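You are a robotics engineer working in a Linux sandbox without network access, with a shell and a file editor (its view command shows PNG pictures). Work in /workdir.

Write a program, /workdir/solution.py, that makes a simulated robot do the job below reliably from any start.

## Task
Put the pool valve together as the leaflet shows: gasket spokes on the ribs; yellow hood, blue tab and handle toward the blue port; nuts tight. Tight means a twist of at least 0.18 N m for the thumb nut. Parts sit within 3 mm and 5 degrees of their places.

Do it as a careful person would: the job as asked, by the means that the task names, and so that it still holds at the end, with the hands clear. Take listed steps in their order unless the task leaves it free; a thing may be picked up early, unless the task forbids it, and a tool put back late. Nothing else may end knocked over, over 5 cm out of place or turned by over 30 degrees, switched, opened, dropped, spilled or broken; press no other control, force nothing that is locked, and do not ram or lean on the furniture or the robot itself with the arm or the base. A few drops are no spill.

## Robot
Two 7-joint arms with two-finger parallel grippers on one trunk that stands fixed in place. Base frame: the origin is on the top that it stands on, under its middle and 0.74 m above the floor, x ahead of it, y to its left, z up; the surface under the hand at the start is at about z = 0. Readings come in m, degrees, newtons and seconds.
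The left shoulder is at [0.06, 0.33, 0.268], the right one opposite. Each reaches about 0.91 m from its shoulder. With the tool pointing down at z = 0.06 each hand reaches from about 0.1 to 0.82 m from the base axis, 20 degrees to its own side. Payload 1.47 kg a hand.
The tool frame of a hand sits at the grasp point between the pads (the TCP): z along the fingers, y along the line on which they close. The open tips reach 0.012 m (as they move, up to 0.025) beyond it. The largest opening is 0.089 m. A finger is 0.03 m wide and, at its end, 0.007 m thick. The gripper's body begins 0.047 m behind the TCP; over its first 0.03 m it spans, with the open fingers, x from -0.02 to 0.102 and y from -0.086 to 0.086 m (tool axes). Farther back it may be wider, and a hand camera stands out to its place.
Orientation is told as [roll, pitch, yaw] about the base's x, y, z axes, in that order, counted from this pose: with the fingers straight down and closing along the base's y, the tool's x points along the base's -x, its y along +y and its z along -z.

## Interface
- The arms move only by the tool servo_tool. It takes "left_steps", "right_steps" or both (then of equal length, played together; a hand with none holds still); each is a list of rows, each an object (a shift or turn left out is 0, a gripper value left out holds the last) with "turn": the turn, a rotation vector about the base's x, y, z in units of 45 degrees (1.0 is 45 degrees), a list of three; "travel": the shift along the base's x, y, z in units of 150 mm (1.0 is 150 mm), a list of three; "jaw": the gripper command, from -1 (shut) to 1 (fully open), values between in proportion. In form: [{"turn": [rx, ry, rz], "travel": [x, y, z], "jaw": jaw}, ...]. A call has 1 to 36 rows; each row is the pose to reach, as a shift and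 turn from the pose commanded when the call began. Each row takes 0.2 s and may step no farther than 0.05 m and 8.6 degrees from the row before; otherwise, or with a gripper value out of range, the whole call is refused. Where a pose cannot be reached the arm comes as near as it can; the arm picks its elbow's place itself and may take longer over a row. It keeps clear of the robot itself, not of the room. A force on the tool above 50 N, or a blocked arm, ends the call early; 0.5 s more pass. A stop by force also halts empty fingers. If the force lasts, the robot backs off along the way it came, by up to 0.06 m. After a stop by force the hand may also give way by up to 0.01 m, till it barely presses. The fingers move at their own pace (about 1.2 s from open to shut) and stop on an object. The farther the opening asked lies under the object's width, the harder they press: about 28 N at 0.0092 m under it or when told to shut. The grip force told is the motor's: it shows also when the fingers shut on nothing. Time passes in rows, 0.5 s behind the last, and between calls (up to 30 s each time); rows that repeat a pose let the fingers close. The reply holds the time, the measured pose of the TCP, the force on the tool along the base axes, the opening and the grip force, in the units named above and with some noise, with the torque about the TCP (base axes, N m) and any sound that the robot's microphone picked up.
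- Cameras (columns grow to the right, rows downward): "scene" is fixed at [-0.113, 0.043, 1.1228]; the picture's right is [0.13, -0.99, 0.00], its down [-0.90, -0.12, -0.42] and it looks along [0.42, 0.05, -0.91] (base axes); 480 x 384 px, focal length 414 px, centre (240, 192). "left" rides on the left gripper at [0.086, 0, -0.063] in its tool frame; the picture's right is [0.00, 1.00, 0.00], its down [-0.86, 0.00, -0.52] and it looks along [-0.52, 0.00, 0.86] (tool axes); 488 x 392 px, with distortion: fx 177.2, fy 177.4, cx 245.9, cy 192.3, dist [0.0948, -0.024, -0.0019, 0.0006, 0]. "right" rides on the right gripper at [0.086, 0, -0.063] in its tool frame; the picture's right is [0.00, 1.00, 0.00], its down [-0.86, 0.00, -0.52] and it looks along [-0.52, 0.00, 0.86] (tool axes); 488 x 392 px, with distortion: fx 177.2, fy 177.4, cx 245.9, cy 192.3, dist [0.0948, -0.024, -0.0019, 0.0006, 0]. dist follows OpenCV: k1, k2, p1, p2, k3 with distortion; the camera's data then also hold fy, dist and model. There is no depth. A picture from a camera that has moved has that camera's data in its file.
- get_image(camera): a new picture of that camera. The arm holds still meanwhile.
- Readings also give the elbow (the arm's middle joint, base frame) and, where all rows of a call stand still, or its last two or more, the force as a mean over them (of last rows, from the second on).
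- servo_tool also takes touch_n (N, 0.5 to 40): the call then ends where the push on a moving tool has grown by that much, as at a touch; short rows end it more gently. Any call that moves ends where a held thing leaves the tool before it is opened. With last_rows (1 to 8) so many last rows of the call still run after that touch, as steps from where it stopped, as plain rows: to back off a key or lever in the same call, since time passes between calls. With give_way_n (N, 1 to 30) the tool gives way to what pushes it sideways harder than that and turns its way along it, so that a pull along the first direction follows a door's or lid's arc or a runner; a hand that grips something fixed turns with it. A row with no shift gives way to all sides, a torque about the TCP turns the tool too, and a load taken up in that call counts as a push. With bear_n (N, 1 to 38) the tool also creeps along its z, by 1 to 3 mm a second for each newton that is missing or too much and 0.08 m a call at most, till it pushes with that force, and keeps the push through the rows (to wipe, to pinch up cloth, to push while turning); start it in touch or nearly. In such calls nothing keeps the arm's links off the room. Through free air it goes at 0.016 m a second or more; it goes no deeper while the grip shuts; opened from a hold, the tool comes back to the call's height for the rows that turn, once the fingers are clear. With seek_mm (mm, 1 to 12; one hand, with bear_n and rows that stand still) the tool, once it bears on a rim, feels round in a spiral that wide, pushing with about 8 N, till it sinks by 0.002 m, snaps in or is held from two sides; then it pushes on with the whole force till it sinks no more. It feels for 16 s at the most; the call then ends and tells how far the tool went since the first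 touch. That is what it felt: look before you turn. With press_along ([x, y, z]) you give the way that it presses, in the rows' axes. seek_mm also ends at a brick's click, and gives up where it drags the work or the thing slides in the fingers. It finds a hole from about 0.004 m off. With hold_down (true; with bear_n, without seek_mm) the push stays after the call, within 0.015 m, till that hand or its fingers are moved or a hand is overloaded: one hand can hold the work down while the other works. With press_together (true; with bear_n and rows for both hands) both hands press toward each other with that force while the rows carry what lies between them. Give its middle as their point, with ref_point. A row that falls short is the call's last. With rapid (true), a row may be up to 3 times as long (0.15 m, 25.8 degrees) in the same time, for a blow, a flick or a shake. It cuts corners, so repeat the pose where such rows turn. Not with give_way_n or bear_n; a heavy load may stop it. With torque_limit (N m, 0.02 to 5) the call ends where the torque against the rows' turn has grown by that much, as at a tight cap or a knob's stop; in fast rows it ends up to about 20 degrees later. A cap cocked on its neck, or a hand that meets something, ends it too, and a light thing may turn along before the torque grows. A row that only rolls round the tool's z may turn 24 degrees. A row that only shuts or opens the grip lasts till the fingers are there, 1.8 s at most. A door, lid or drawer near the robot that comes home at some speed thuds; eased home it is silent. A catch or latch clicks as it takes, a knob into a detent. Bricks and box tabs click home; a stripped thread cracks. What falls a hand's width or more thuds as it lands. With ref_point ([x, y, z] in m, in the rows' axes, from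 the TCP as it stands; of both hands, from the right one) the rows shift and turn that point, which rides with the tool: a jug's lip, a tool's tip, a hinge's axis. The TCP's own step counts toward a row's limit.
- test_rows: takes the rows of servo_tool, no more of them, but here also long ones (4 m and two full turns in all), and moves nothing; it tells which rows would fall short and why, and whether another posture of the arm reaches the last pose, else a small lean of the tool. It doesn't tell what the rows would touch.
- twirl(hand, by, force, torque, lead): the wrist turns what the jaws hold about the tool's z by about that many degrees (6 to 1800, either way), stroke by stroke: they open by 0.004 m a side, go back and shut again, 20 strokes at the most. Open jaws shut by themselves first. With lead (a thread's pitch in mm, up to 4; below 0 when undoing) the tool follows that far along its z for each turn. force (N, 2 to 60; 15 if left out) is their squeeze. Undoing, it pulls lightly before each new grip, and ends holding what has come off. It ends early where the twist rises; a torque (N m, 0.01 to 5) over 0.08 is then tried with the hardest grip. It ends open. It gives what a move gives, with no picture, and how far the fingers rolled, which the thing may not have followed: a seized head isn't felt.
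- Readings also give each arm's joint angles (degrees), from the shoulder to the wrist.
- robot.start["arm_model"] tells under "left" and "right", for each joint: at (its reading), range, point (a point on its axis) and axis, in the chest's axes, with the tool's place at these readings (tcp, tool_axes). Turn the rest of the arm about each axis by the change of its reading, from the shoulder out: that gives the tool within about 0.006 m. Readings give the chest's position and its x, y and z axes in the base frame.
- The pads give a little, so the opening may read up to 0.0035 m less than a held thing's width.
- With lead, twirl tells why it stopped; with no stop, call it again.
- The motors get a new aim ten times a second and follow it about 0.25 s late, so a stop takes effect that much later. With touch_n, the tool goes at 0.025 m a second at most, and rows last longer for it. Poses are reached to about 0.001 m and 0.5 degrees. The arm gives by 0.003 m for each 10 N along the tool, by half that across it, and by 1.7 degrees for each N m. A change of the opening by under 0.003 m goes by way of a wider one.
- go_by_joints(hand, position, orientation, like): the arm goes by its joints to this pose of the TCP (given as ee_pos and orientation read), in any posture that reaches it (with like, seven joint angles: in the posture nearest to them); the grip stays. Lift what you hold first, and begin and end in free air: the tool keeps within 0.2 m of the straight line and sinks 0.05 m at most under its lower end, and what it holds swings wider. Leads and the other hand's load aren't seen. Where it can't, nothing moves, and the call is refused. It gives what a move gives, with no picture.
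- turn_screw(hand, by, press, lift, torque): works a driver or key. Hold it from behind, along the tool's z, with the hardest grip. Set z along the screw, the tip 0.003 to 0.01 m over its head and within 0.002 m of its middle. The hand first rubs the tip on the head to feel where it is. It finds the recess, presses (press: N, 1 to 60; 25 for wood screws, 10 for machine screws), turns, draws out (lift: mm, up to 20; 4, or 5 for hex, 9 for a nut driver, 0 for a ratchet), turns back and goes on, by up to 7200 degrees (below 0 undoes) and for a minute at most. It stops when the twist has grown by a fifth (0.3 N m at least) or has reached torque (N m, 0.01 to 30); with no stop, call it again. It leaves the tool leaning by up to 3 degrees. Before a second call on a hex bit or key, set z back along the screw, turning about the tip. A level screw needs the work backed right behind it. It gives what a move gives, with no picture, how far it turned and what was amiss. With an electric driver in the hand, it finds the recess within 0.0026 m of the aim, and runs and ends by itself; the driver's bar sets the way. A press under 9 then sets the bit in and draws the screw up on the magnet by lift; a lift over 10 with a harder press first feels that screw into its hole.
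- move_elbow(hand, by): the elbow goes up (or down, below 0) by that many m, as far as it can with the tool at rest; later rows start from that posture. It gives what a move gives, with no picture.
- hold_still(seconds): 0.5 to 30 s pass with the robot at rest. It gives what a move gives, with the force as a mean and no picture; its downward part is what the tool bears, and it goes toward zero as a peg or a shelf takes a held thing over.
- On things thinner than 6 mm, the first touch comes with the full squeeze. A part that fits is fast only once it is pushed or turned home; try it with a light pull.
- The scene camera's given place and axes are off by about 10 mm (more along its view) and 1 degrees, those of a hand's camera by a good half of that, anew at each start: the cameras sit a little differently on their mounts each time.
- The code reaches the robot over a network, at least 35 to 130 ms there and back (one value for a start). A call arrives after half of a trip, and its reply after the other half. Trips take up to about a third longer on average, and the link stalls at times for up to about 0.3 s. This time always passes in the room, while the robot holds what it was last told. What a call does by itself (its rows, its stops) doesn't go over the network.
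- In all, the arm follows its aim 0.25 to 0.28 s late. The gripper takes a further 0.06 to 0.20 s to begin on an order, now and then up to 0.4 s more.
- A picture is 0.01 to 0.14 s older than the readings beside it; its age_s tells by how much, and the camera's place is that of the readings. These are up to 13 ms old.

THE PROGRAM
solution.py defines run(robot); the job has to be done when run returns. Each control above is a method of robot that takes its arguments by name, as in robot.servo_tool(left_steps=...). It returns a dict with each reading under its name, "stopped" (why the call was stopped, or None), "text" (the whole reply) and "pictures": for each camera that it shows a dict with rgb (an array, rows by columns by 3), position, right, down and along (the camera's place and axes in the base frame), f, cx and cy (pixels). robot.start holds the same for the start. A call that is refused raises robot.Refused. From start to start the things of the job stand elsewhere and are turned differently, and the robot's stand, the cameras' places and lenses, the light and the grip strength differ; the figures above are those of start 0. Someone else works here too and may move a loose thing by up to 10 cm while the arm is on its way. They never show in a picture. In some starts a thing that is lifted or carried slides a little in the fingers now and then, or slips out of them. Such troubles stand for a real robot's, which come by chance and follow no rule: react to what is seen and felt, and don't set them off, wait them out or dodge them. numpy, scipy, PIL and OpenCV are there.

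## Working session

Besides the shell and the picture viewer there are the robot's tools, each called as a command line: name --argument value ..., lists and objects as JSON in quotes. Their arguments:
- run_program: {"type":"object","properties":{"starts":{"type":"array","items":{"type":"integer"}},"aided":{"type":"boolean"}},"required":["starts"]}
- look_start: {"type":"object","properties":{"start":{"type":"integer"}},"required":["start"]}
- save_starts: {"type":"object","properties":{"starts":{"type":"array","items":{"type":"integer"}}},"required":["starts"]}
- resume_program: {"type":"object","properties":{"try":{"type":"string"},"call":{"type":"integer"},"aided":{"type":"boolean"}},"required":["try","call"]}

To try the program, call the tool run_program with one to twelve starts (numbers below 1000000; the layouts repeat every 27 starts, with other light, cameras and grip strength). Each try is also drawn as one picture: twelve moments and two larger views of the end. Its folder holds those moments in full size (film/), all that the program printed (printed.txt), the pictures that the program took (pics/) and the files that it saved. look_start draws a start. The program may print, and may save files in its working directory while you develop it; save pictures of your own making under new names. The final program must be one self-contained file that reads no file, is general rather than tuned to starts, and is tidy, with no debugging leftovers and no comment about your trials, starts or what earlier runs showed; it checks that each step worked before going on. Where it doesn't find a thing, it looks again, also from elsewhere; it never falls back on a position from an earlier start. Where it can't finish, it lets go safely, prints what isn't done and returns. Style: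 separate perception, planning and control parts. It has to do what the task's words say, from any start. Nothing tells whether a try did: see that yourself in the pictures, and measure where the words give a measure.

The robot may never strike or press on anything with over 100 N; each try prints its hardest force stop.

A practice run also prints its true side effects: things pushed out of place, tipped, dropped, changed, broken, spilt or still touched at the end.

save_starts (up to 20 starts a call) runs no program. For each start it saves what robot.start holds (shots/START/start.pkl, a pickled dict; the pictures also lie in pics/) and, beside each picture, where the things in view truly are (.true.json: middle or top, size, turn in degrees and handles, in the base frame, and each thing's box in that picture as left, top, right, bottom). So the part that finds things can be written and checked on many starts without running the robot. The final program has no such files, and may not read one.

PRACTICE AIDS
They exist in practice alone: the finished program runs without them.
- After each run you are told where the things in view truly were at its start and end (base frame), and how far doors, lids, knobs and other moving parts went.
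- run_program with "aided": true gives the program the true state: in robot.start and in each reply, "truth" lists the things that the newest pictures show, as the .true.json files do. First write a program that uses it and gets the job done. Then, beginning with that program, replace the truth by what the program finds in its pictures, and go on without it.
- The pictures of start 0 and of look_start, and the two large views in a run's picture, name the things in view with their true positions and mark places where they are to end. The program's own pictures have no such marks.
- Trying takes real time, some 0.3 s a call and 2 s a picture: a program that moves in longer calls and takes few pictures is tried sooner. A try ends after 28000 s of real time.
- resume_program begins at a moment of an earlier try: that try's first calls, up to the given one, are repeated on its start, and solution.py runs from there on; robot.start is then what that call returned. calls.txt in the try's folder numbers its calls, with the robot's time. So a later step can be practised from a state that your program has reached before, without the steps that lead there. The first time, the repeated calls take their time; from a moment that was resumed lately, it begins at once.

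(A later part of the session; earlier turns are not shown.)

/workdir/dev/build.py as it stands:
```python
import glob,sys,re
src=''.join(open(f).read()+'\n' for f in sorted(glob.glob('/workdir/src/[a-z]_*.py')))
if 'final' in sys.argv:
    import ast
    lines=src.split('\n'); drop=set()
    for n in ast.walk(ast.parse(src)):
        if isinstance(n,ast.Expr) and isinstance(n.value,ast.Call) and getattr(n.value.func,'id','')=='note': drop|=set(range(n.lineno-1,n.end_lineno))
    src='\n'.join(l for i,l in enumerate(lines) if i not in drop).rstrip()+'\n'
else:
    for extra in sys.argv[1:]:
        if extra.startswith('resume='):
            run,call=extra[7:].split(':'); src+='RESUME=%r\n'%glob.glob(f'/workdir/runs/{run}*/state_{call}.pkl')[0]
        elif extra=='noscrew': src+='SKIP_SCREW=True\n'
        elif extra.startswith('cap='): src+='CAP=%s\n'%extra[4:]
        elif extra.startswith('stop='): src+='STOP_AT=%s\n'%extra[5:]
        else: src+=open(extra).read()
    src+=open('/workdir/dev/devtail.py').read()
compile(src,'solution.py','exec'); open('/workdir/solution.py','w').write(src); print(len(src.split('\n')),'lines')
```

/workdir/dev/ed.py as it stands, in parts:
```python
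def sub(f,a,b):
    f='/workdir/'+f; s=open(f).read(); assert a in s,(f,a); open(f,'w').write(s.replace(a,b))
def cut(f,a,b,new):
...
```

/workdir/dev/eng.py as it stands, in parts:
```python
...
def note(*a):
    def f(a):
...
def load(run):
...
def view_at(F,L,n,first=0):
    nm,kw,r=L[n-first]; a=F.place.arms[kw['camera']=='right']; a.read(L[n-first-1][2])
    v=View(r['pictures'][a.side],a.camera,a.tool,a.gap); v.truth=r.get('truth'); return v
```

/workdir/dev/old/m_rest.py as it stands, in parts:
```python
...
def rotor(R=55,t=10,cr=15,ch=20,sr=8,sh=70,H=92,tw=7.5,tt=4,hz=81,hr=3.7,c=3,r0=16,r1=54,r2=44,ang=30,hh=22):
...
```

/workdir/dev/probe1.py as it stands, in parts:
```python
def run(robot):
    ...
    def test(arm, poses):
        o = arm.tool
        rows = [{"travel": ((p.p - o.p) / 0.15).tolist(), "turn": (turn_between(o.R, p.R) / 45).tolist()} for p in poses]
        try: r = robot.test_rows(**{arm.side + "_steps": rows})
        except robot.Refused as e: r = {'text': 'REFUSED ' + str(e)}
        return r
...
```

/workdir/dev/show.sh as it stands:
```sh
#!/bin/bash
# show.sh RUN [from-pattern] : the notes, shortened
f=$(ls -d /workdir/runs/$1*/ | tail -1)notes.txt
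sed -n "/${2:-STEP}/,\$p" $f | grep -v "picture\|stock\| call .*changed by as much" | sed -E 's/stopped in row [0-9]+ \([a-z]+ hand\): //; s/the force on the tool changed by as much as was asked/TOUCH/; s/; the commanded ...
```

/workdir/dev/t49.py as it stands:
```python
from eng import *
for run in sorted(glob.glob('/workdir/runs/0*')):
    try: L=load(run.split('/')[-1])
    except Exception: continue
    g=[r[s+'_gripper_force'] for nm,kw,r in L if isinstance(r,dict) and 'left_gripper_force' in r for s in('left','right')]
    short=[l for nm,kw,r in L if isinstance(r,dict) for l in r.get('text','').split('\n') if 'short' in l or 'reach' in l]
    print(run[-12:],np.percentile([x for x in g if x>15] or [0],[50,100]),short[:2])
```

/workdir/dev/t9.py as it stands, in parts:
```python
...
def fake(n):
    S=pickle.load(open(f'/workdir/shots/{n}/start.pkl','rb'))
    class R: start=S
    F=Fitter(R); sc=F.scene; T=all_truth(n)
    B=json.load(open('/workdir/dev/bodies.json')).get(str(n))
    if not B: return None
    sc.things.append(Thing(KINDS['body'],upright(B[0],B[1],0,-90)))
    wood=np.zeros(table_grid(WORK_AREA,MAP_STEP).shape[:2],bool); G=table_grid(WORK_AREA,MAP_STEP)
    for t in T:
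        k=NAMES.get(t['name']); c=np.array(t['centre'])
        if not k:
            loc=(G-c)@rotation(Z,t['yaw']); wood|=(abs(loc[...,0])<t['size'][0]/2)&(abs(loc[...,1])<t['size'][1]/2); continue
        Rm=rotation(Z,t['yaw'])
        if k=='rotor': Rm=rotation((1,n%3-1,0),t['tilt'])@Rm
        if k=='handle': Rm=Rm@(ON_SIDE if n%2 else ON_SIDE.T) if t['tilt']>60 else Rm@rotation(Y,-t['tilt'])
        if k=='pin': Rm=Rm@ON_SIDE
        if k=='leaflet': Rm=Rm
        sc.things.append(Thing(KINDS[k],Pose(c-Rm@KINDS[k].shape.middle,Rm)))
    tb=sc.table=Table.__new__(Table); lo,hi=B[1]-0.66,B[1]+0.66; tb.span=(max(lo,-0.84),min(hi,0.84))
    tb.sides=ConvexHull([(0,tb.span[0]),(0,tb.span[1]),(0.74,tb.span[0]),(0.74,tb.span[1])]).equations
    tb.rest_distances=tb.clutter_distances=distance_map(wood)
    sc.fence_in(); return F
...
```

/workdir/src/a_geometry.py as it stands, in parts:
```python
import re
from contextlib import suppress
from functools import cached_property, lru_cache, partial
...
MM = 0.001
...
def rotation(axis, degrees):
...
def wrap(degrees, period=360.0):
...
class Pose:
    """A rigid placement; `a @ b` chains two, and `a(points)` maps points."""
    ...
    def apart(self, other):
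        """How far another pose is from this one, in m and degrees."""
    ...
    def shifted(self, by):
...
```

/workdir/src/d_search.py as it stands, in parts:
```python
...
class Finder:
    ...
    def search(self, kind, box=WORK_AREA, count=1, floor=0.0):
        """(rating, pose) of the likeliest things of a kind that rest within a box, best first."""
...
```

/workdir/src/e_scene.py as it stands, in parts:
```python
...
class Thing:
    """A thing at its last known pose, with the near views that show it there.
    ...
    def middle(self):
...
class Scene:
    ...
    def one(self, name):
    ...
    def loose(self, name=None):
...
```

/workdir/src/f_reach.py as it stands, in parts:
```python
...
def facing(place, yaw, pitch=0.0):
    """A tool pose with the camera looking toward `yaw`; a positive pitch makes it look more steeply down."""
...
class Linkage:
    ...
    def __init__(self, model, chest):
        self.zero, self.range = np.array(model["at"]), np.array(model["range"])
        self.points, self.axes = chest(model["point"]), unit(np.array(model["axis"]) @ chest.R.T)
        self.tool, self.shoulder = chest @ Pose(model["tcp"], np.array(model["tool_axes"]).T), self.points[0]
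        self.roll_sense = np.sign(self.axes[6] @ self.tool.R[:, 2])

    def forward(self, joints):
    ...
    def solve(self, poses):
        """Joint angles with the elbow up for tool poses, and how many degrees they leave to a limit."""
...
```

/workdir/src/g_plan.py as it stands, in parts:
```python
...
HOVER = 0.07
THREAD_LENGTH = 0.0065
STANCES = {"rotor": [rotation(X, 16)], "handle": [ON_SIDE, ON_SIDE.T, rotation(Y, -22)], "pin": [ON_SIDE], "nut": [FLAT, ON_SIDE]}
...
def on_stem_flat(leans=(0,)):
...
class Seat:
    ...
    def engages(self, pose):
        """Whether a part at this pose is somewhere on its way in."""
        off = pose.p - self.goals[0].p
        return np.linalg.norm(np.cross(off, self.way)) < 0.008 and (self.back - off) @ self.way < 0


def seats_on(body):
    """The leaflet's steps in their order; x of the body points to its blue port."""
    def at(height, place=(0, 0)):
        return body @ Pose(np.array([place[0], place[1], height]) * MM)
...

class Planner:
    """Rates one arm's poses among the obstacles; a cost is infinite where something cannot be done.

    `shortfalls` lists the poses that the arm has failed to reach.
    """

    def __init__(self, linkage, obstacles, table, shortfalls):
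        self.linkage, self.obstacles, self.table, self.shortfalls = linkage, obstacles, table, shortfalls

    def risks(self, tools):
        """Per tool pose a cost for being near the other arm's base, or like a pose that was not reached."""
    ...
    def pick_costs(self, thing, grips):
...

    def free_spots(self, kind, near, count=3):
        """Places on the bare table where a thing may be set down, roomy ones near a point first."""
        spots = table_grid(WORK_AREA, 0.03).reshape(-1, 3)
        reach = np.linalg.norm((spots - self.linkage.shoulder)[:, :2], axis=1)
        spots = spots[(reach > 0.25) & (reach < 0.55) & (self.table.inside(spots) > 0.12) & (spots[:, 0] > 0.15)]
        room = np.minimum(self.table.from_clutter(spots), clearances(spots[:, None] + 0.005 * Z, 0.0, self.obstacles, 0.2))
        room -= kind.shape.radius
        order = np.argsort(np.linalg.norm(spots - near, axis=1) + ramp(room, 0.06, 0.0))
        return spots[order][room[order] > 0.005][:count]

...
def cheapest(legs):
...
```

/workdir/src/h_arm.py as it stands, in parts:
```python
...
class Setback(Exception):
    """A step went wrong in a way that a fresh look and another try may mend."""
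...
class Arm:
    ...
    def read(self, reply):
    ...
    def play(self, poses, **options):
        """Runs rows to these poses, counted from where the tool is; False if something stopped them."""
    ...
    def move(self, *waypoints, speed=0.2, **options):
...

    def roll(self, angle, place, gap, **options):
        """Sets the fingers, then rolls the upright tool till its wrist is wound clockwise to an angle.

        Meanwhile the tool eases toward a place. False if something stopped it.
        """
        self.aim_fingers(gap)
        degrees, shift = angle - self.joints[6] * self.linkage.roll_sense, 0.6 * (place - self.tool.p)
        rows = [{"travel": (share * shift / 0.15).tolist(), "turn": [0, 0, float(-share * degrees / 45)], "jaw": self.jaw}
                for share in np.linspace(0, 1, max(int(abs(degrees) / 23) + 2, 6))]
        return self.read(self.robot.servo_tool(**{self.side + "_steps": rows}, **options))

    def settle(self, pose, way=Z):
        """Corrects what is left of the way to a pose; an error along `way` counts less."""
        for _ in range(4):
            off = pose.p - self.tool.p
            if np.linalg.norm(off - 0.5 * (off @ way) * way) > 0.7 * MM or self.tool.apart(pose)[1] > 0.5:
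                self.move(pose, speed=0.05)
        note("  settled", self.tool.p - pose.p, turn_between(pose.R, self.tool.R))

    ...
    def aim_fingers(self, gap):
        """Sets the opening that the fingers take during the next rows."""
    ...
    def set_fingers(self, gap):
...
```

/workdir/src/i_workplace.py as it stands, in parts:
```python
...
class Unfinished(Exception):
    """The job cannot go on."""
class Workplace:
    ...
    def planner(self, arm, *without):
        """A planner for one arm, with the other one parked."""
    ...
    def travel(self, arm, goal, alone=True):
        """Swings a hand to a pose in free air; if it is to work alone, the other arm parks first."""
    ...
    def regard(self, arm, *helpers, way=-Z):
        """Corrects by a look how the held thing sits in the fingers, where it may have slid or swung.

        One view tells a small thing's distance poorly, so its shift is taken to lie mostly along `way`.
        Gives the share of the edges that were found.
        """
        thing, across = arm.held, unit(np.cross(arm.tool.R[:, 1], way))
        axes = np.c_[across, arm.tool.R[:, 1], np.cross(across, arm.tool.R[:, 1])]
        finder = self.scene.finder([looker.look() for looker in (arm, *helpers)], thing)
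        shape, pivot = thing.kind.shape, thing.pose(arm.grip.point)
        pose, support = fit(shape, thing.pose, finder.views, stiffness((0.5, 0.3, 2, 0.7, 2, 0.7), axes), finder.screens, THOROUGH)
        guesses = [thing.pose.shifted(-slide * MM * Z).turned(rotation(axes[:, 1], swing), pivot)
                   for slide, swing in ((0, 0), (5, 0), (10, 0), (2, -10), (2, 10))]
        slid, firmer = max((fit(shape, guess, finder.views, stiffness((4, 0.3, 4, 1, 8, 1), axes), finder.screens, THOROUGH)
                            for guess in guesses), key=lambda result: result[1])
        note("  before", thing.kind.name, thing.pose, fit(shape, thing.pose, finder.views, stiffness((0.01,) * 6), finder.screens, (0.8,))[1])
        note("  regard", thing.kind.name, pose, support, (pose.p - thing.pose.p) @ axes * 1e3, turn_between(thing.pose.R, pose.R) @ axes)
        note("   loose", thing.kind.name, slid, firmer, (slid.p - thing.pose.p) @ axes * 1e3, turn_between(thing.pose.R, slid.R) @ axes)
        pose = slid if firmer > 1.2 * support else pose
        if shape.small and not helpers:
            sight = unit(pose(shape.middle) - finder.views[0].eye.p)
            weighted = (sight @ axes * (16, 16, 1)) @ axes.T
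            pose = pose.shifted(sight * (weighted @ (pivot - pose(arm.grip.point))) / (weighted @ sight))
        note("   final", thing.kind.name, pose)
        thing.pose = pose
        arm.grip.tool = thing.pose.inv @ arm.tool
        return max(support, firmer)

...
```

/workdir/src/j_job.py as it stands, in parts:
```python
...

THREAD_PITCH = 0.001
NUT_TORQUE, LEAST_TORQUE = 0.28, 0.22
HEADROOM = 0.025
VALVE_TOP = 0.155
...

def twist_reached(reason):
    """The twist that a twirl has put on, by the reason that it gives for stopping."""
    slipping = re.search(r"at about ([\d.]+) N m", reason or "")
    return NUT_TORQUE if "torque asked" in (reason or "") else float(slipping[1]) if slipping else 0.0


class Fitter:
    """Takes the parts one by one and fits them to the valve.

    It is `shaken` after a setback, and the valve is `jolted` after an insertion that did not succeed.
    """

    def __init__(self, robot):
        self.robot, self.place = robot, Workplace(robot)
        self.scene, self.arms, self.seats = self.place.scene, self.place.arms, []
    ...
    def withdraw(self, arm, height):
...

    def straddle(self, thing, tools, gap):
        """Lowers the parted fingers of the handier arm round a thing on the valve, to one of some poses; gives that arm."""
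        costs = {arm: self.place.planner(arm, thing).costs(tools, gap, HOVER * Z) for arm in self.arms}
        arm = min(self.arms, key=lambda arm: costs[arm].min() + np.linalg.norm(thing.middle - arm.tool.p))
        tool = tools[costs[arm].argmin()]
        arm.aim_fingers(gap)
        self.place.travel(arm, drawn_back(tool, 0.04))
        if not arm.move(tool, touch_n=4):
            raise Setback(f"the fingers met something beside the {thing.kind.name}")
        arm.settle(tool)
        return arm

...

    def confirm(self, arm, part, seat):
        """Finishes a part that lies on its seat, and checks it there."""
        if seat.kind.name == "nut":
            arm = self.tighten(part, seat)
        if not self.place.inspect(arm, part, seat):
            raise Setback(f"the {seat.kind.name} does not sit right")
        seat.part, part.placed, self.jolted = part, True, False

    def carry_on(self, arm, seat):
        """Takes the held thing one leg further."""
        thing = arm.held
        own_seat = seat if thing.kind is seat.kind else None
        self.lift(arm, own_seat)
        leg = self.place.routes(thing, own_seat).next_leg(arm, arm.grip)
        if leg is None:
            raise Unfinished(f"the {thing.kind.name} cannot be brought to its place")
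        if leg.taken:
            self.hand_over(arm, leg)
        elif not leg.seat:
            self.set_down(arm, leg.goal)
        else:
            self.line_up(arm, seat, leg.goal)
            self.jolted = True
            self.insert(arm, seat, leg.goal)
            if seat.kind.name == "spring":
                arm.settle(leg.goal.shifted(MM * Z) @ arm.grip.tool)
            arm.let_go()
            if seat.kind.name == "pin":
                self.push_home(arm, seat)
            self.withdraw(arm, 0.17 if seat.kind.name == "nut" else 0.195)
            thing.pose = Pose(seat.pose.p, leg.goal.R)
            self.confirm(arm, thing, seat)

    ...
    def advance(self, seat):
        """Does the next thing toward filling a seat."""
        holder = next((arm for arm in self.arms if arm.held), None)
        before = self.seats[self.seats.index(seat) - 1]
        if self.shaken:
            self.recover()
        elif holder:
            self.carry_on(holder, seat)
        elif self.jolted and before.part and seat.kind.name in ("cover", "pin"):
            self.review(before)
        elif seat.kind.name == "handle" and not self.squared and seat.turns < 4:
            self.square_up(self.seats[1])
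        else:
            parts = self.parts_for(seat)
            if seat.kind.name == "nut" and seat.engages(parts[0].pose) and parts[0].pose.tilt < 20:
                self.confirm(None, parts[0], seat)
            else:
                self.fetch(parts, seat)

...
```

```bash
cd /workdir; W=200 dev/show.sh 015_start0 "STEP" "travel\|settled" | awk '$1<1200' | tail -50; sed -i 's/for nm,kw,r in L if/for *_,r in L if/g' dev/t49.py; cd dev; OPENBLAS_NUM_THREADS=1 python3 t49.py | cut -c1-330
```

```text
 0.0 STEP 8 nut after call 425 
 0.0 choose nut (410.2 -438.5 1.3 y-0.0 t6.0) to_seat 0.5673 right (409.5 -441.4 30.6 y-29.8 t174.0) 
 813.8 track nut 0.8467 (409.5 -440.9 0.3 y-0.0 t0.6) 1 | err [0.5 0.1 -0.2] true y-94 t0
 818.1 track nut 0.8385 (409.1 -441.2 -0.3 y6.1 t1.0) 2 | err [0.3 -0.2 -0.8] true y-94 t0
 825.9 at grip [-0.0014 -0.1839 -0.2898] 
 827.3 clasp nut 0.024 0.0252 [-0.02 0.09 0.21] 
 833.3 regard nut (287.0 47.4 135.1 y89.8 t0.7) 0.4955 [1.05 -0.12 3.39] [0.0389 -0.5546 0.0005] | err [0.1 0.5 -0.4] true y-8 t1
 833.3 loose nut (287.8 48.6 136.3 y89.8 t0.5) 0.5038 [2.41 -0.04 2.24] [-0.0471 0.5319 -0.0002] | err [0.7 1.5 0.8] true y-8 t1
 839.0 insert [0.1183 0.2426 -0.6293] [0.1238 -0.3852 0.1463] [-0.6 1.4 0.7] TOUCH 
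 854.5 stroke (287.1 47.0 122.0 y-128.9 t179.7) 0.024 [-0.3 0.3 0.4] [140. 52. -92. 128. 58. 70. 147.] 
 862.5 stroke (287.2 46.8 122.7 y-157.6 t179.7) 0.0237 [-2.7 0.5 -0.2] [140. 56. -94. 127. 61. 73. 174.] 
 871.4 stroke (287.4 46.9 122.2 y-158.7 t179.6) 0.0262 [-0.6 -0.9 2.9] [140. 57. -94. 127. 61. 73. 174.] 
 879.8 stroke (287.1 47.0 122.1 y-159.2 t179.7) 0.0238 [0.8 -1.2 -0.4] [140. 56. -94. 127. 60. 73. 175.] 
 887.8 stroke (287.4 46.9 122.6 y-159.1 t179.5) 0.0259 [-0.7 -1.3 3.2] [140. 56. -94. 127. 60. 72. 175.] 
 896.0 stroke (287.3 46.8 122.5 y-158.5 t179.5) 0.0238 [-0.9 -1.4 -0.3] [140. 55. -93. 127. 60. 72. 175.] 
 903.2 call 467 servo_tool the torque grew by the amount asked [] 
 915.5 call 468 twirl the twist at the wrist rose to the torque asked for [] 
 915.5 twirl (287.1 46.7 122.6 y-16.0 t179.6) 11 2 the twist at the wrist rose to the torque asked for 
 919.6 INSPECT nut 0.9193 (288.7 46.5 94.6 y90.0 t0.3) 2.697 0.312 | err [1.8 -0.5 2.1] true y-39 t0
 945.4 call 480 twirl the twist at the wrist rose to the torque asked for [] 
 945.4 twirl (393.0 46.9 122.8 y59.0 t180.0) 54 2 the twist at the wrist rose to the torque asked for 
 967.6 call 487 twirl the twist at the wrist rose to the torque asked for [] 
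 967.6 twirl (287.7 153.2 121.8 y22.6 t179.7) 36 2 the twist at the wrist rose to the torque asked for 
1002.8 call 494 twirl it turns too hard, or the strokes slip, at about 0.17 N m [] 
1002.8 twirl (393.3 153.3 122.0 y24.7 t179.5) 204 4 it turns too hard, or the strokes slip, at about 0.17 N m 
1030.9 call 495 twirl it turns too hard, or the strokes slip, at about 0.15 N m [] 
1030.9 twirl (392.6 153.1 122.2 y-40.1 t179.6) 231 4 it turns too hard, or the strokes slip, at about 0.15 N m 
1094.7 twirl (392.2 150.9 121.5 y-130.5 t179.7) 810 8 
1151.5 call 497 twirl it turns too hard, or the strokes slip, at about 0.16 N m [] 
1151.5 twirl (393.3 153.3 121.3 y23.0 t179.3) 374 7 it turns too hard, or the strokes slip, at about 0.16 N m 
1151.5 SETBACK a nut did not become tight 
1186.3 call 503 twirl it turns too hard, or the strokes slip, at about 0.17 N m [] 
1186.3 twirl (393.0 152.8 122.4 y-1.3 t179.9) 229 4 it turns too hard, or the strokes slip, at about 0.17 N m 
/007_start22 [0. 0.] []
/008_start10 [0. 0.] []
/008_start11 [0. 0.] ['left hand out of reach, approached as far as the arm can: row 13 (row 13: the arm is stretched; short by 0.019 m and 4.0 degrees)']
/008_start18 [0. 0.] []
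s/008_start5 [0. 0.] []
s/009_start0 [0. 0.] []
s/010_start0 [28.  28.4] []
s/011_start0 [27.9 28.4] []
s/012_start0 [27.7 28.7] []
s/013_start0 [27.95 28.3 ] []
s/014_start0 [27.9 28.4] ['right hand out of reach, approached as far as the arm can: row 15 (row 15: the arm is stretched; short by 0.006 m and 5.0 degrees)']
s/015_start0 [27.8 28.2] []
s/016_start0 [27.8 28.4] []
s/017_start0 [27.9 28.7] []
s/018_start0 [20.7 28.1] []
s/019_start1 [27.9 28.5] []
s/019_start2 [27.8 28.7] []
s/019_start3 [24.9 25.5] []
s/019_start6 [27.9 28.6] []
/020_start10 [0. 0.] []
/020_start11 [0. 0.] []
/020_start15 [27.8 28.8] []
/020_start17 [27.8 28.4] ['right hand out of reach, approached as far as the arm can: row 11 (row 11: the arm would meet the other arm; short by 0.012 m and 6.0 degrees)', 'right hand out of reach, approached as far as the arm can: row 1 (row 1: the arm would meet the other arm; short by 0.004 m and 4.0 degrees)']
s/020_start4 [0. 0.] []
s/020_start5 [20.9 21.6] ['left hand out of reach, approached as far as the arm can: row 3 (row 3: the arm would meet the other arm; short by 0.014 m and 6.0 degrees)', 'left hand out of reach, approached as far as the arm can: row 1 (row 1: the arm would meet the other arm; short by 0.023 m and 0.0 degrees)']
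s/021_start0 [0. 0.] ['left hand would fall short: row 8 (row 8: the arm would meet the other arm; short by 0.124 m and 0.0 degrees; no clear posture reaches the last pose from here)', 'left hand would fall short: row 8 (row 8: the arm would meet the other arm; short by 0.062 m and 0.0 degrees; no clear posture reaches the last 
/022_start10 [27.8 28.3] []
/022_start11 [27.8 28.4] ['left hand out of reach, approached as far as the arm can: row 5 (row 5: joint 7 at its end (1 is at the shoulder); short by 0.0 m and 16.0 degrees)', 'left hand out of reach, approached as far as the arm can: row 2 (row 2: joint 7 at its end (1 is at the shoulder); short by 0.002 m and 10.0 degrees)']
/022_start17 [27.9 28.7] []
/022_start20 [27.95 28.4 ] []
s/022_start4 [27.9 28.8] ['left hand out of reach, approached as far as the arm can: row 4 (row 4: joint 2, 7 at its end (1 is at the shoulder); short by 0.002 m and 12.0 degrees)', 'left hand out of reach, approached as far as the arm can: row 2 (row 2: joint 2, 7 at its end (1 is at the shoulder); short by 0.003 m and 10.0 deg
s/022_start5 [21.  21.7] []
/023_start32 [27.9 28.5] []
/023_start47 [21.8 22.7] ["left hand out of reach, approached as far as the arm can: row 1 (row 1: the arm would meet the robot's body; short by 0.011 m and 0.0 degrees)"]
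/024_start32 [27.9 28.8] []
```

```bash
cd /workdir; cat dev/ed.py; cat > /tmp/e1.py <<'E'
import sys; sys.path.append('/workdir/dev')
from ed import *
sub('src/g_plan.py','''class Planner:
    """Rates''','''class Stroke:
    """A sweep of the hand round a stud: from a pose, clockwise by `span` degrees."""

    def __init__(self, cost, start, span):
        self.cost, self.start, self.span = cost, start, span

    def at(self, degrees):
        """The tool's pose so far along; it sinks with the thread."""
        return self.start.turned(rotation(Z, -degrees)).shifted(THREAD_PITCH * (self.span / 2 - degrees) / 360 * Z)

    def progress(self, tool):
        return wrap(self.start.yaw - tool.yaw - self.span / 2) + self.span / 2


class Planner:
    """Rates''')
sub('src/g_plan.py','THREAD_LENGTH = 0.0065','THREAD_LENGTH, THREAD_PITCH = 0.0065, 0.001')
sub('src/g_plan.py','''    def free_spots(''','''    def best_stroke(self, seat, gap):
        """A long and easy stroke round a nut's stud; near an arm's base only a leaning hand has one."""
        strokes, spans = [], np.arange(56, 320, 8)
        for lean in (0, -10, 10, -20, 20):
            tools = [facing(seat.pose((0, 0, (30 + abs(lean) / 10) * MM)), -turn, lean) for turn in range(0, 360, 8)]
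            costs, joints = self.costs(tools, gap, HOVER * Z) + 2 * bool(lean), self.linkage.solve(tools)[0]
            costs[(np.abs(joints[:, 6]) > 158) | (np.abs(joints - np.roll(joints, 1, 0)).max(1) > 25)] = np.inf
            for first, tool in enumerate(tools):
                totals = (np.cumsum(np.roll(costs, -first))[spans // 8] * 8 + 1000) / spans
                strokes.append(Stroke(totals.min(), tool, spans[totals.argmin()]))
        return cheapest(strokes)

    def free_spots(''')
sub('src/g_plan.py','''        return np.linalg.norm(np.cross(off, self.way)) < 0.008 and (self.back - off) @ self.way < 0
''','''        return np.linalg.norm(np.cross(off, self.way)) < 0.008 and (self.back - off) @ self.way < 0

    def bears(self, nut):
        """Whether a nut stands on this stud; from above its two ends are hard to tell apart."""
        return np.linalg.norm((nut.middle - self.pose.p)[:2]) < 0.008 and abs(nut.pose.R[2, 2]) > 0.9 and nut.doubts < 2
''')
cut('src/h_arm.py','    def roll(','    def settle(','''    def roll(self, stroke, to, gap, **options):
        """Sets the fingers, then goes round a stud to so many degrees along a stroke; False if something stopped it."""
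        self.aim_fingers(gap)
        degrees, shift = to - stroke.progress(self.tool), 0.6 * (stroke.at(to).p - self.tool.p)
        pace = 23 if stroke.start.tilt > 179 else 8.2
        rows = [{"travel": (share * shift / 0.15).tolist(), "turn": [0, 0, float(-share * degrees / 45)], "jaw": self.jaw}
                for share in np.linspace(0, 1, max(int(abs(degrees) / pace) + 2, 6))[:36]]
        return self.read(self.robot.servo_tool(**{self.side + "_steps": rows}, **options))

''')
sub('src/f_reach.py','''        self.roll_sense = np.sign(self.axes[6] @ self.tool.R[:, 2])
''','')
cut('src/j_job.py','THREAD_PITCH = 0.001','HEADROOM','NUT_TWIST = 0.28\nROUND_NUT, ON_NUT = 0.033, 0.0215\n')
cut('src/j_job.py','def twist_reached','class Fitter','')
sub('src/a_geometry.py','import re\n','')
cut('src/j_job.py','    def straddle(','    def confirm(','''    def straddle(self, arm, thing, tool, gap):
        """Lowers the parted fingers round a thing on the valve."""
        arm.aim_fingers(gap)
        self.place.travel(arm, tool.shifted(0.04 * Z))
        if not arm.move(tool, touch_n=4):
            thing.astray = not thing.placed
            raise Setback(f"the fingers met something beside the {thing.kind.name}")
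        arm.settle(tool)

    def square_up(self, rotor):
        """Pinches the flat of the rotor's stem, which undoes any turn that the parts slid over it have given it."""
        grips = on_stem_flat()
        _, arm, grip = min(((cost + np.linalg.norm(rotor.middle - arm.tool.p), arm, grip) for arm in self.arms
                            for cost, grip in zip(self.place.planner(arm, rotor).pick_costs(rotor, grips), grips)), key=by_score)
        self.straddle(arm, rotor, rotor.pose @ grip.tool, grip.opening)
        arm.set_fingers(0.0)
        note("  squared", arm.tool, arm.gap, arm.force, arm.torque)
        self.squared = arm.gap < grip.width + 2 * MM
        arm.set_fingers(grip.opening)
        self.withdraw(arm, 0.195)

    def wrench(self, arm, stroke):
        """Turns a nut on in small steps with the hardest grip; True once the twist at the wrist reads as tight."""
        arm.roll(stroke, min(stroke.progress(arm.tool), stroke.span - 48), ROUND_NUT)
        arm.set_fingers(0.0)
        twists = [0.0]
        while len(twists) < 12 and np.mean(twists[-2:]) < NUT_TWIST and arm.play([arm.tool.turned(rotation(Z, -4))]):
            twists.append(arm.torque[2])
        note("  wrench", arm.tool, arm.gap, np.array(twists), arm.force)
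        arm.set_fingers(ROUND_NUT)
        return np.mean(twists[-2:]) >= NUT_TWIST

    def tighten(self, nut, seat):
        """Runs a nut down its stud in long strokes with a light grip, and makes it tight; gives the arm that did it."""
        strokes = {arm: self.place.planner(arm, nut).best_stroke(seat, ROUND_NUT) for arm in self.arms}
        arm = min(self.arms, key=lambda arm: strokes[arm].cost + np.linalg.norm(nut.middle - arm.tool.p))
        stroke = strokes[arm]
        note("  strokes", arm.side, stroke.cost, stroke.start, stroke.span)
        if np.isinf(stroke.cost):
            raise Unfinished("no hand can turn a nut on its stud")
        self.straddle(arm, nut, stroke.at(stroke.span / 2), 0.04)
        for turned in range(0, 4500, stroke.span):
            arm.roll(stroke, 0, ROUND_NUT)
            free = arm.roll(stroke, stroke.span, ON_NUT, torque_limit=0.1)
            note("  stroke", arm.tool, stroke.progress(arm.tool), arm.gap, arm.force, arm.joints.round())
            if arm.gap < ON_NUT + MM:
                nut.astray = True
                raise Setback("there is no nut on the stud")
            if (not free or turned > 2600) and self.wrench(arm, stroke):
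                nut.pose = seat.pose
                self.withdraw(arm, 0.17)
                return arm
        nut.doubts = 2
        raise Setback("a nut did not become tight")

''')
sub('src/j_job.py','self.square_up(self.seats[1])','self.square_up(self.seats[1].part)')
sub('src/j_job.py','''seat.kind.name == "nut" and seat.engages(parts[0].pose) and parts[0].pose.tilt < 20:''','''seat.kind.name == "nut" and seat.bears(parts[0]):''')
sub('src/j_job.py','''            thing.pose = Pose(seat.pose.p, leg.goal.R)
''','''            thing.pose, thing.doubts = Pose(seat.pose.p, leg.goal.R), 0
''')
sub('src/i_workplace.py','''            pose = pose.shifted(sight * (weighted @ (pivot - pose(arm.grip.point))) / (weighted @ sight))''',
'''            pose = pose.shifted(sight * np.clip(weighted @ (pivot - pose(arm.grip.point)) / (weighted @ sight), -3 * MM, 3 * MM))''')
E
python3 /tmp/e1.py; grep -n "re\.\(search\|sub\|match\)" src/*.py; cd dev; cat > t50.py <<'E'
from t9 import *
for n in [int(a) for a in sys.argv[1:]] or range(27):
    F=fake(n); sc=F.scene; seats=seats_on(sc.one('body').pose)
    for seat in seats[:9]:
        th=sc.loose(seat.kind.name)
        th=th[0] if th else Thing(seat.kind,seat.pose)
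        if th not in sc.things: sc.things.append(th)
        th.pose=seat.pose; th.placed=True; seat.part=th
    out=[];t0=time.time()
    for seat in seats[5:9]:
        S={a.side[0]:F.place.planner(a,seat.part).best_stroke(seat,ROUND_NUT) for a in F.arms}
        out.append('('+' '.join('%s%.1f/%d/%.0f'%(k,s.cost,s.span,180-s.start.tilt) for k,s in S.items())+')')
    print(n,*out,'%.1fs'%(time.time()-t0),flush=True)
E
OPENBLAS_NUM_THREADS=1 python3 t50.py
```

```text
def sub(f,a,b):
    f='/workdir/'+f; s=open(f).read(); assert a in s,(f,a); open(f,'w').write(s.replace(a,b))
def cut(f,a,b,new):
    f='/workdir/'+f; s=open(f).read(); i=s.index(a); j=s.index(b,i) if b else len(s); open(f,'w').write(s[:i]+new+s[j:])
0 (l3.7/312/0 r3.7/312/0) (l4.4/304/0 r3.7/312/0) (l4.0/304/0 r3.7/312/0) (l4.0/304/0 r3.8/304/0) 2.2s
1 (l3.7/312/0 r3.7/312/0) (l4.1/304/0 r3.8/304/0) (l3.7/312/0 r3.7/312/0) (l3.8/304/0 r4.1/304/0) 2.2s
2 (l3.8/304/0 r3.9/304/0) (l4.1/312/0 r3.7/312/0) (l3.9/304/0 r3.8/304/0) (l3.7/312/0 r4.1/312/0) 2.1s
3 (l3.7/312/0 r4.0/304/0) (l3.8/304/0 r4.0/304/0) (l3.7/312/0 r3.7/312/0) (l3.7/312/0 r4.4/304/0) 2.2s
4 (l4.2/312/0 r3.8/304/0) (l5.5/312/0 r7.8/208/0) (l4.4/304/0 r4.1/312/0) (l4.7/304/0 r4.4/312/0) 2.7s
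5 (l4.3/312/0 r3.7/312/0) (l12.0/136/10 r14.6/112/10) (l4.6/304/0 r4.0/304/0) (l4.6/312/0 r4.5/304/0) 2.6s
6 (l3.7/312/0 r3.7/312/0) (l4.4/304/0 r3.7/312/0) (l4.0/304/0 r3.7/312/0) (l4.0/304/0 r3.8/304/0) 2.0s
7 (l3.7/312/0 r4.0/304/0) (l3.8/304/0 r4.0/304/0) (l3.7/312/0 r3.7/312/0) (l3.7/312/0 r4.4/304/0) 2.1s
8 (l3.7/312/0 r3.7/312/0) (l4.4/304/0 r3.7/312/0) (l4.0/304/0 r3.7/312/0) (l4.0/304/0 r3.8/304/0) 2.1s
9 (l3.9/304/0 r3.8/304/0) (l4.5/304/0 r3.9/304/0) (l4.1/312/0 r3.8/304/0) (l4.1/312/0 r3.7/312/0) 2.2s
10 (l3.7/312/0 r4.0/312/0) (l4.0/304/0 r3.9/312/0) (l3.7/312/0 r3.7/312/0) (l3.8/304/0 r4.4/304/0) 2.1s
11 (l4.1/312/0 r4.4/304/0) (l4.4/312/0 r4.7/304/0) (l3.8/304/0 r4.2/312/0) (l7.7/208/0 r5.5/312/0) 2.7s
12 (l3.7/312/0 r3.7/312/0) (l4.4/304/0 r3.7/312/0) (l4.0/304/0 r3.7/312/0) (l4.0/304/0 r3.8/304/0) 2.1s
13 (l4.0/304/0 r3.7/312/0) (l4.6/304/0 r4.0/304/0) (l4.1/304/0 r3.9/304/0) (l4.3/312/0 r3.7/312/0) 2.4s
14 (l4.0/304/0 r3.7/312/0) (l4.6/304/0 r4.0/304/0) (l4.1/304/0 r3.9/304/0) (l4.3/312/0 r3.7/312/0) 2.5s
15 (l3.7/312/0 r3.7/312/0) (l4.3/312/0 r3.7/312/0) (l4.0/304/0 r3.7/312/0) (l4.0/304/0 r3.8/304/0) 2.0s
16 (l3.7/312/0 r3.7/312/0) (l4.4/304/0 r3.7/312/0) (l4.0/304/0 r3.7/312/0) (l4.0/304/0 r3.8/304/0) 2.0s
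17 (l4.0/304/0 r3.7/312/0) (l4.6/304/0 r4.0/304/0) (l4.1/304/0 r3.9/304/0) (l4.3/312/0 r3.7/312/0) 2.3s
18 (l3.7/312/0 r3.7/312/0) (l4.4/304/0 r3.7/312/0) (l4.0/304/0 r3.7/312/0) (l4.0/304/0 r3.8/304/0) 1.9s
19 (l3.9/312/0 r3.7/312/0) (l4.7/304/0 r4.5/312/0) (l4.2/312/0 r3.7/312/0) (l4.4/304/0 r3.8/304/0) 2.2s
20 (l4.0/304/0 r3.7/312/0) (l4.6/304/0 r4.0/304/0) (l4.1/304/0 r3.9/304/0) (l4.3/312/0 r3.7/312/0) 2.3s
21 (l3.9/312/0 r3.7/312/0) (l4.7/304/0 r4.5/312/0) (l4.2/312/0 r3.7/312/0) (l4.4/304/0 r3.8/304/0) 2.1s
22 (l3.7/312/0 r3.7/312/0) (l4.4/304/0 r3.7/312/0) (l4.0/304/0 r3.7/312/0) (l4.0/304/0 r3.8/304/0) 1.9s
23 (l3.7/312/0 r3.7/312/0) (l4.1/304/0 r3.8/304/0) (l3.7/312/0 r3.7/312/0) (l3.8/304/0 r4.1/304/0) 2.0s
24 (l3.7/312/0 r3.7/312/0) (l4.4/304/0 r3.7/312/0) (l4.0/304/0 r3.7/312/0) (l4.0/304/0 r3.8/304/0) 2.1s
25 (l3.7/312/0 r3.7/312/0) (l4.1/304/0 r3.8/304/0) (l3.7/312/0 r3.7/312/0) (l3.8/304/0 r4.1/304/0) 2.1s
26 (l3.7/312/0 r3.7/312/0) (l4.4/304/0 r3.7/312/0) (l4.0/304/0 r3.7/312/0) (l4.0/304/0 r3.8/304/0) 2.1s
```

```bash
cd /workdir/dev; cat > t51.py <<'E'
from eng import *
L=load('021_start0'); seen=set()
for nm,kw,r in L:
    if nm=='test_rows' and isinstance(r,dict):
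        k=re.sub(r'[\d.]+','N',r['text']) if 0 else __import__('re').sub(r'[\d.]+','N',r['text'])
        if k not in seen and len(seen)<12: seen.add(k); print({a:b for a,b in r.items() if a!='pictures'})
E
OPENBLAS_NUM_THREADS=1 python3 t51.py | cut -c1-500
```

```text
{'stopped': None, 'text': 'left hand would fall short: row 8 (row 8: the arm would meet the other arm; short by 0.124 m and 0.0 degrees; no clear posture reaches the last pose from here)', 'left hand would fall short': 'row 8 (row 8: the arm would meet the other arm; short by 0.124 m and 0.0 degrees; no clear posture reaches the last pose from here)', 'truth': [{'name': 'spoked gasket', 'centre': [0.263, 0.294, 0.016], 'size': [0.113, 0.113, 0.008], 'yaw': -37.0, 'tilt': 7, 'foot_top_z': [0.003,
{'stopped': None, 'text': "left hand would fall short: row 5, 6, 7, 8 (row 5: the arm would meet the robot's body; short by 0.005 m and 13.0 degrees; no clear posture reaches the last pose from here)", 'left hand would fall short': "row 5, 6, 7, 8 (row 5: the arm would meet the robot's body; short by 0.005 m and 13.0 degrees; no clear posture reaches the last pose from here)", 'truth': [{'name': 'spoked gasket', 'centre': [0.263, 0.294, 0.016], 'size': [0.113, 0.113, 0.008], 'yaw': -37.0, 'tilt'
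{'stopped': None, 'text': 'left hand would fall short: row 6, 7, 8 (row 6: joint 2, 7 at its end (1 is at the shoulder); short by 0.019 m and 47.0 degrees; no clear posture reaches the last pose from here)', 'left hand would fall short': 'row 6, 7, 8 (row 6: joint 2, 7 at its end (1 is at the shoulder); short by 0.019 m and 47.0 degrees; no clear posture reaches the last pose from here)', 'truth': [{'name': 'spoked gasket', 'centre': [0.263, 0.294, 0.016], 'size': [0.113, 0.113, 0.008], 'yaw': -
{'stopped': None, 'text': 'left hand would fall short: row 5, 6, 8 (row 5: joint 7 at its end (1 is at the shoulder); short by 0.008 m and 12.0 degrees; no clear posture reaches the last pose from here)', 'left hand would fall short': 'row 5, 6, 8 (row 5: joint 7 at its end (1 is at the shoulder); short by 0.008 m and 12.0 degrees; no clear posture reaches the last pose from here)', 'truth': [{'name': 'spoked gasket', 'centre': [0.263, 0.294, 0.016], 'size': [0.113, 0.113, 0.008], 'yaw': -37.0, 
{'stopped': None, 'text': "left hand would fall short: row 8 (row 8: the arm would meet the robot's body; short by 0.07 m and 0.0 degrees; no clear posture reaches the last pose from here)", 'left hand would fall short': "row 8 (row 8: the arm would meet the robot's body; short by 0.07 m and 0.0 degrees; no clear posture reaches the last pose from here)", 'truth': [{'name': 'spoked gasket', 'centre': [0.263, 0.294, 0.016], 'size': [0.113, 0.113, 0.008], 'yaw': -37.0, 'tilt': 7, 'foot_top_z': [0.
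{'stopped': None, 'text': "left hand would fall short: row 7, 8 (row 7: the arm would meet the robot's body; short by 0.034 m and 2.0 degrees; no clear posture reaches the last pose from here)", 'left hand would fall short': "row 7, 8 (row 7: the arm would meet the robot's body; short by 0.034 m and 2.0 degrees; no clear posture reaches the last pose from here)", 'truth': [{'name': 'spoked gasket', 'centre': [0.263, 0.294, 0.016], 'size': [0.113, 0.113, 0.008], 'yaw': -37.0, 'tilt': 7, 'foot_top
{'stopped': None, 'text': 'left hand would fall short: row 5, 6, 7, 8 (row 5: joint 7 at its end (1 is at the shoulder); short by 0.005 m and 13.0 degrees; no clear posture reaches the last pose from here)', 'left hand would fall short': 'row 5, 6, 7, 8 (row 5: joint 7 at its end (1 is at the shoulder); short by 0.005 m and 13.0 degrees; no clear posture reaches the last pose from here)', 'truth': [{'name': 'spoked gasket', 'centre': [0.263, 0.294, 0.016], 'size': [0.113, 0.113, 0.008], 'yaw': -
{'stopped': None, 'text': "left hand would fall short: row 6, 7, 8 (row 6: the arm would meet the robot's body; short by 0.011 m and 28.0 degrees; no clear posture reaches the last pose from here)", 'left hand would fall short': "row 6, 7, 8 (row 6: the arm would meet the robot's body; short by 0.011 m and 28.0 degrees; no clear posture reaches the last pose from here)", 'truth': [{'name': 'spoked gasket', 'centre': [0.263, 0.294, 0.016], 'size': [0.113, 0.113, 0.008], 'yaw': -37.0, 'tilt': 7, '
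{'stopped': None, 'text': 'every row is in reach', 'every row is in reach': '', 'truth': [{'name': 'spoked gasket', 'centre': [0.263, 0.294, 0.016], 'size': [0.113, 0.113, 0.008], 'yaw': -37.0, 'tilt': 7, 'foot_top_z': [0.003, 0.028]}, {'name': 'thrust washer', 'centre': [0.22, 0.024, 0.003], 'size': [0.034, 0.034, 0.006], 'yaw': 65.0, 'tilt': 0, 'foot_top_z': [0.0, 0.006]}, {'name': 'valve spring', 'centre': [0.468, 0.414, 0.012], 'size': [0.031, 0.031, 0.024], 'yaw': 89.0, 'tilt': 0, 'foot_top
{'stopped': None, 'text': "left hand would fall short: row 8 (row 8: the arm would meet the robot's body; short by 0.013 m and 0.0 degrees; no clear posture reaches the last pose from here; it does with the tool turned by [-1.0, 28.0, -10.0] degrees about the base axes)", 'left hand would fall short': "row 8 (row 8: the arm would meet the robot's body; short by 0.013 m and 0.0 degrees; no clear posture reaches the last pose from here; it does with the tool turned by [-1.0, 28.0, -10.0] degrees a
{'stopped': None, 'text': 'left hand would fall short: row 7, 8 (row 7: joint 4, 7 at its end (1 is at the shoulder); short by 0.011 m and 1.0 degrees; no clear posture reaches the last pose from here)', 'left hand would fall short': 'row 7, 8 (row 7: joint 4, 7 at its end (1 is at the shoulder); short by 0.011 m and 1.0 degrees; no clear posture reaches the last pose from here)', 'truth': [{'name': 'spoked gasket', 'centre': [0.263, 0.294, 0.016], 'size': [0.113, 0.113, 0.008], 'yaw': -37.0, 't
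{'stopped': None, 'text': "left hand would fall short: row 7, 8 (row 7: the arm would meet the robot's body; short by 0.003 m and 25.0 degrees; no clear posture reaches the last pose from here; it does with the tool turned by [13.0, 8.0, 0.0] degrees about the base axes)", 'left hand would fall short': "row 7, 8 (row 7: the arm would meet the robot's body; short by 0.003 m and 25.0 degrees; no clear posture reaches the last pose from here; it does with the tool turned by [13.0, 8.0, 0.0] degrees
```

```bash
cd /workdir; cat > /tmp/e2.py <<'E'
import sys; sys.path.append('/workdir/dev')
from ed import *
sub('src/a_geometry.py','from contextlib','import re\nfrom contextlib')
sub('src/h_arm.py','''    def roll(''','''    def trimmed(self, stroke):
        """The part of a stroke that the robot says it can do; the hand stands at its middle."""
        halves = []
        for way in (1, -1):
            rows = [{"turn": [0, 0, way * turn / 45]} for turn in range(8, stroke.span // 2 + 8, 8)]
            short = re.search(r"fall short: row (\\d+)", self.robot.test_rows(**{self.side + "_steps": rows})["text"])
            halves.append(8 * int(short[1]) - 16 if short else stroke.span // 2)
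        if sum(halves) < SHORTEST_STROKE:
            self.shortfalls.append(self.tool)
            raise Setback(f"the {self.side} hand has no room to turn")
        return Stroke(stroke.cost, stroke.at(stroke.span / 2 - halves[0]), sum(halves))

    def roll(''')
sub('src/g_plan.py','np.arange(56, 320, 8)','np.arange(SHORTEST_STROKE, 320, 8)')
sub('src/g_plan.py','THREAD_LENGTH, THREAD_PITCH = 0.0065, 0.001\n','THREAD_LENGTH, THREAD_PITCH = 0.0065, 0.001\nSHORTEST_STROKE = 56\n')
sub('src/g_plan.py','''            costs, joints = self.costs(tools, gap, HOVER * Z) + 2 * bool(lean), self.linkage.solve(tools)[0]
''','''            costs = self.costs(tools, gap, HOVER * Z) + 2 * self.risks(tools) + 2 * bool(lean)
            joints = self.linkage.solve(tools)[0]
''')
sub('src/g_plan.py','spans[totals.argmin()]))','int(spans[totals.argmin()])))')
sub('src/j_job.py','''        for turned in range(''','''        stroke = arm.trimmed(stroke)
        note("  trimmed", stroke.start, stroke.span)
        for turned in range(''')
E
python3 /tmp/e2.py; cd dev; OPENBLAS_NUM_THREADS=1 python3 t50.py 4 5 11 13 19 0; cd ..;  python3 dev/build.py resume=023_start32:216 cap=500
```

```text
4 (l4.2/312/0 r3.8/304/0) (l5.5/312/0 r11.0/208/0) (l4.4/304/0 r4.1/312/0) (l4.7/304/0 r5.9/312/0) 2.6s
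5 (l4.3/312/0 r3.7/312/0) (l12.0/136/10 r18.3/112/10) (l4.6/304/0 r4.4/304/0) (l4.6/312/0 r5.8/304/0) 2.5s
11 (l4.1/312/0 r4.4/304/0) (l5.9/312/0 r4.7/304/0) (l3.8/304/0 r4.2/312/0) (l10.9/208/0 r5.5/312/0) 2.8s
13 (l4.0/304/0 r3.7/312/0) (l4.6/304/0 r4.6/304/0) (l4.1/304/0 r3.9/304/0) (l4.3/312/0 r3.7/312/0) 2.3s
19 (l3.9/312/0 r3.7/312/0) (l4.7/304/0 r6.1/312/0) (l4.2/312/0 r3.7/312/0) (l4.4/304/0 r3.8/304/0) 2.3s
0 (l3.7/312/0 r3.7/312/0) (l4.4/304/0 r3.7/312/0) (l4.0/304/0 r3.7/312/0) (l4.0/304/0 r3.8/304/0) 2.0s
2241 lines
```

resume_program --try "023_start32" --call 216 --aided true

```text
start 32: the program ran to its end; ended at 1006 s after 295 calls; force stops 0; side effects: none; picture: runs/025_start32/film.png
truly, at the start (base frame, m): spoked gasket middle [0.388, 0.387, 0.007], turned -84.0 degrees; valve rotor middle [0.154, 0.617, 0.054], turned 177.0 degrees; thrust washer middle [0.332, 0.399, 0.003], turned 76.0 degrees; valve spring middle [0.429, 0.548, 0.012], turned 90.0 degrees; valve cover middle [0.22, -0.018, 0.021], turned -85.0 degrees; valve handle middle [0.387, 0.128, 0.013], turned 141.0 degrees; handle pin middle [0.452, -0.113, 0.018], turned -104.0 degrees; thumb nut middle [0.074, -0.229, 0.009], turned -8.0 degrees; thumb nut middle [0.223, -0.338, 0.009], turned 129.0 degrees; thumb nut middle [0.461, -0.176, 0.009], turned 97.0 degrees; thumb nut middle [0.06, -0.131, 0.009], turned -70.0 degrees; pin holder middle [0.452, -0.113, 0.009], turned -104.0 degrees; handle rest middle [0.38, 0.026, 0.017], turned -90.0 degrees; leaflet middle [0.578, 0.191, 0.133], turned -91.0 degrees; gasket rest middle [0.24, 0.41, 0.006], turned -90.0 degrees
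truly, at the end (base frame, m): valve rotor middle [0.24, 0.2, 0.097], turned -90.0 degrees; valve cover middle [0.239, 0.192, 0.106], turned -90.0 degrees; valve handle middle [0.241, 0.155, 0.123], turned -90.0 degrees; handle pin middle [0.235, 0.201, 0.138], turned -89.0 degrees; thumb nut middle [0.293, 0.253, 0.101], turned -142.0 degrees; thumb nut middle [0.187, 0.147, 0.101], turned 112.0 degrees; thumb nut middle [0.293, 0.147, 0.101], turned 85.0 degrees; thumb nut middle [0.187, 0.253, 0.101], turned -141.0 degrees; pin holder middle [0.452, -0.112, 0.009], turned -104.0 degrees; gasket rest middle [0.24, 0.41, 0.006], turned -90.0 degrees; handle rest middle [0.38, 0.026, 0.017], turned -90.0 degrees; leaflet middle [0.578, 0.191, 0.133], turned -91.0 degrees
The valve is assembled.
END clock 1006 real 1223
```

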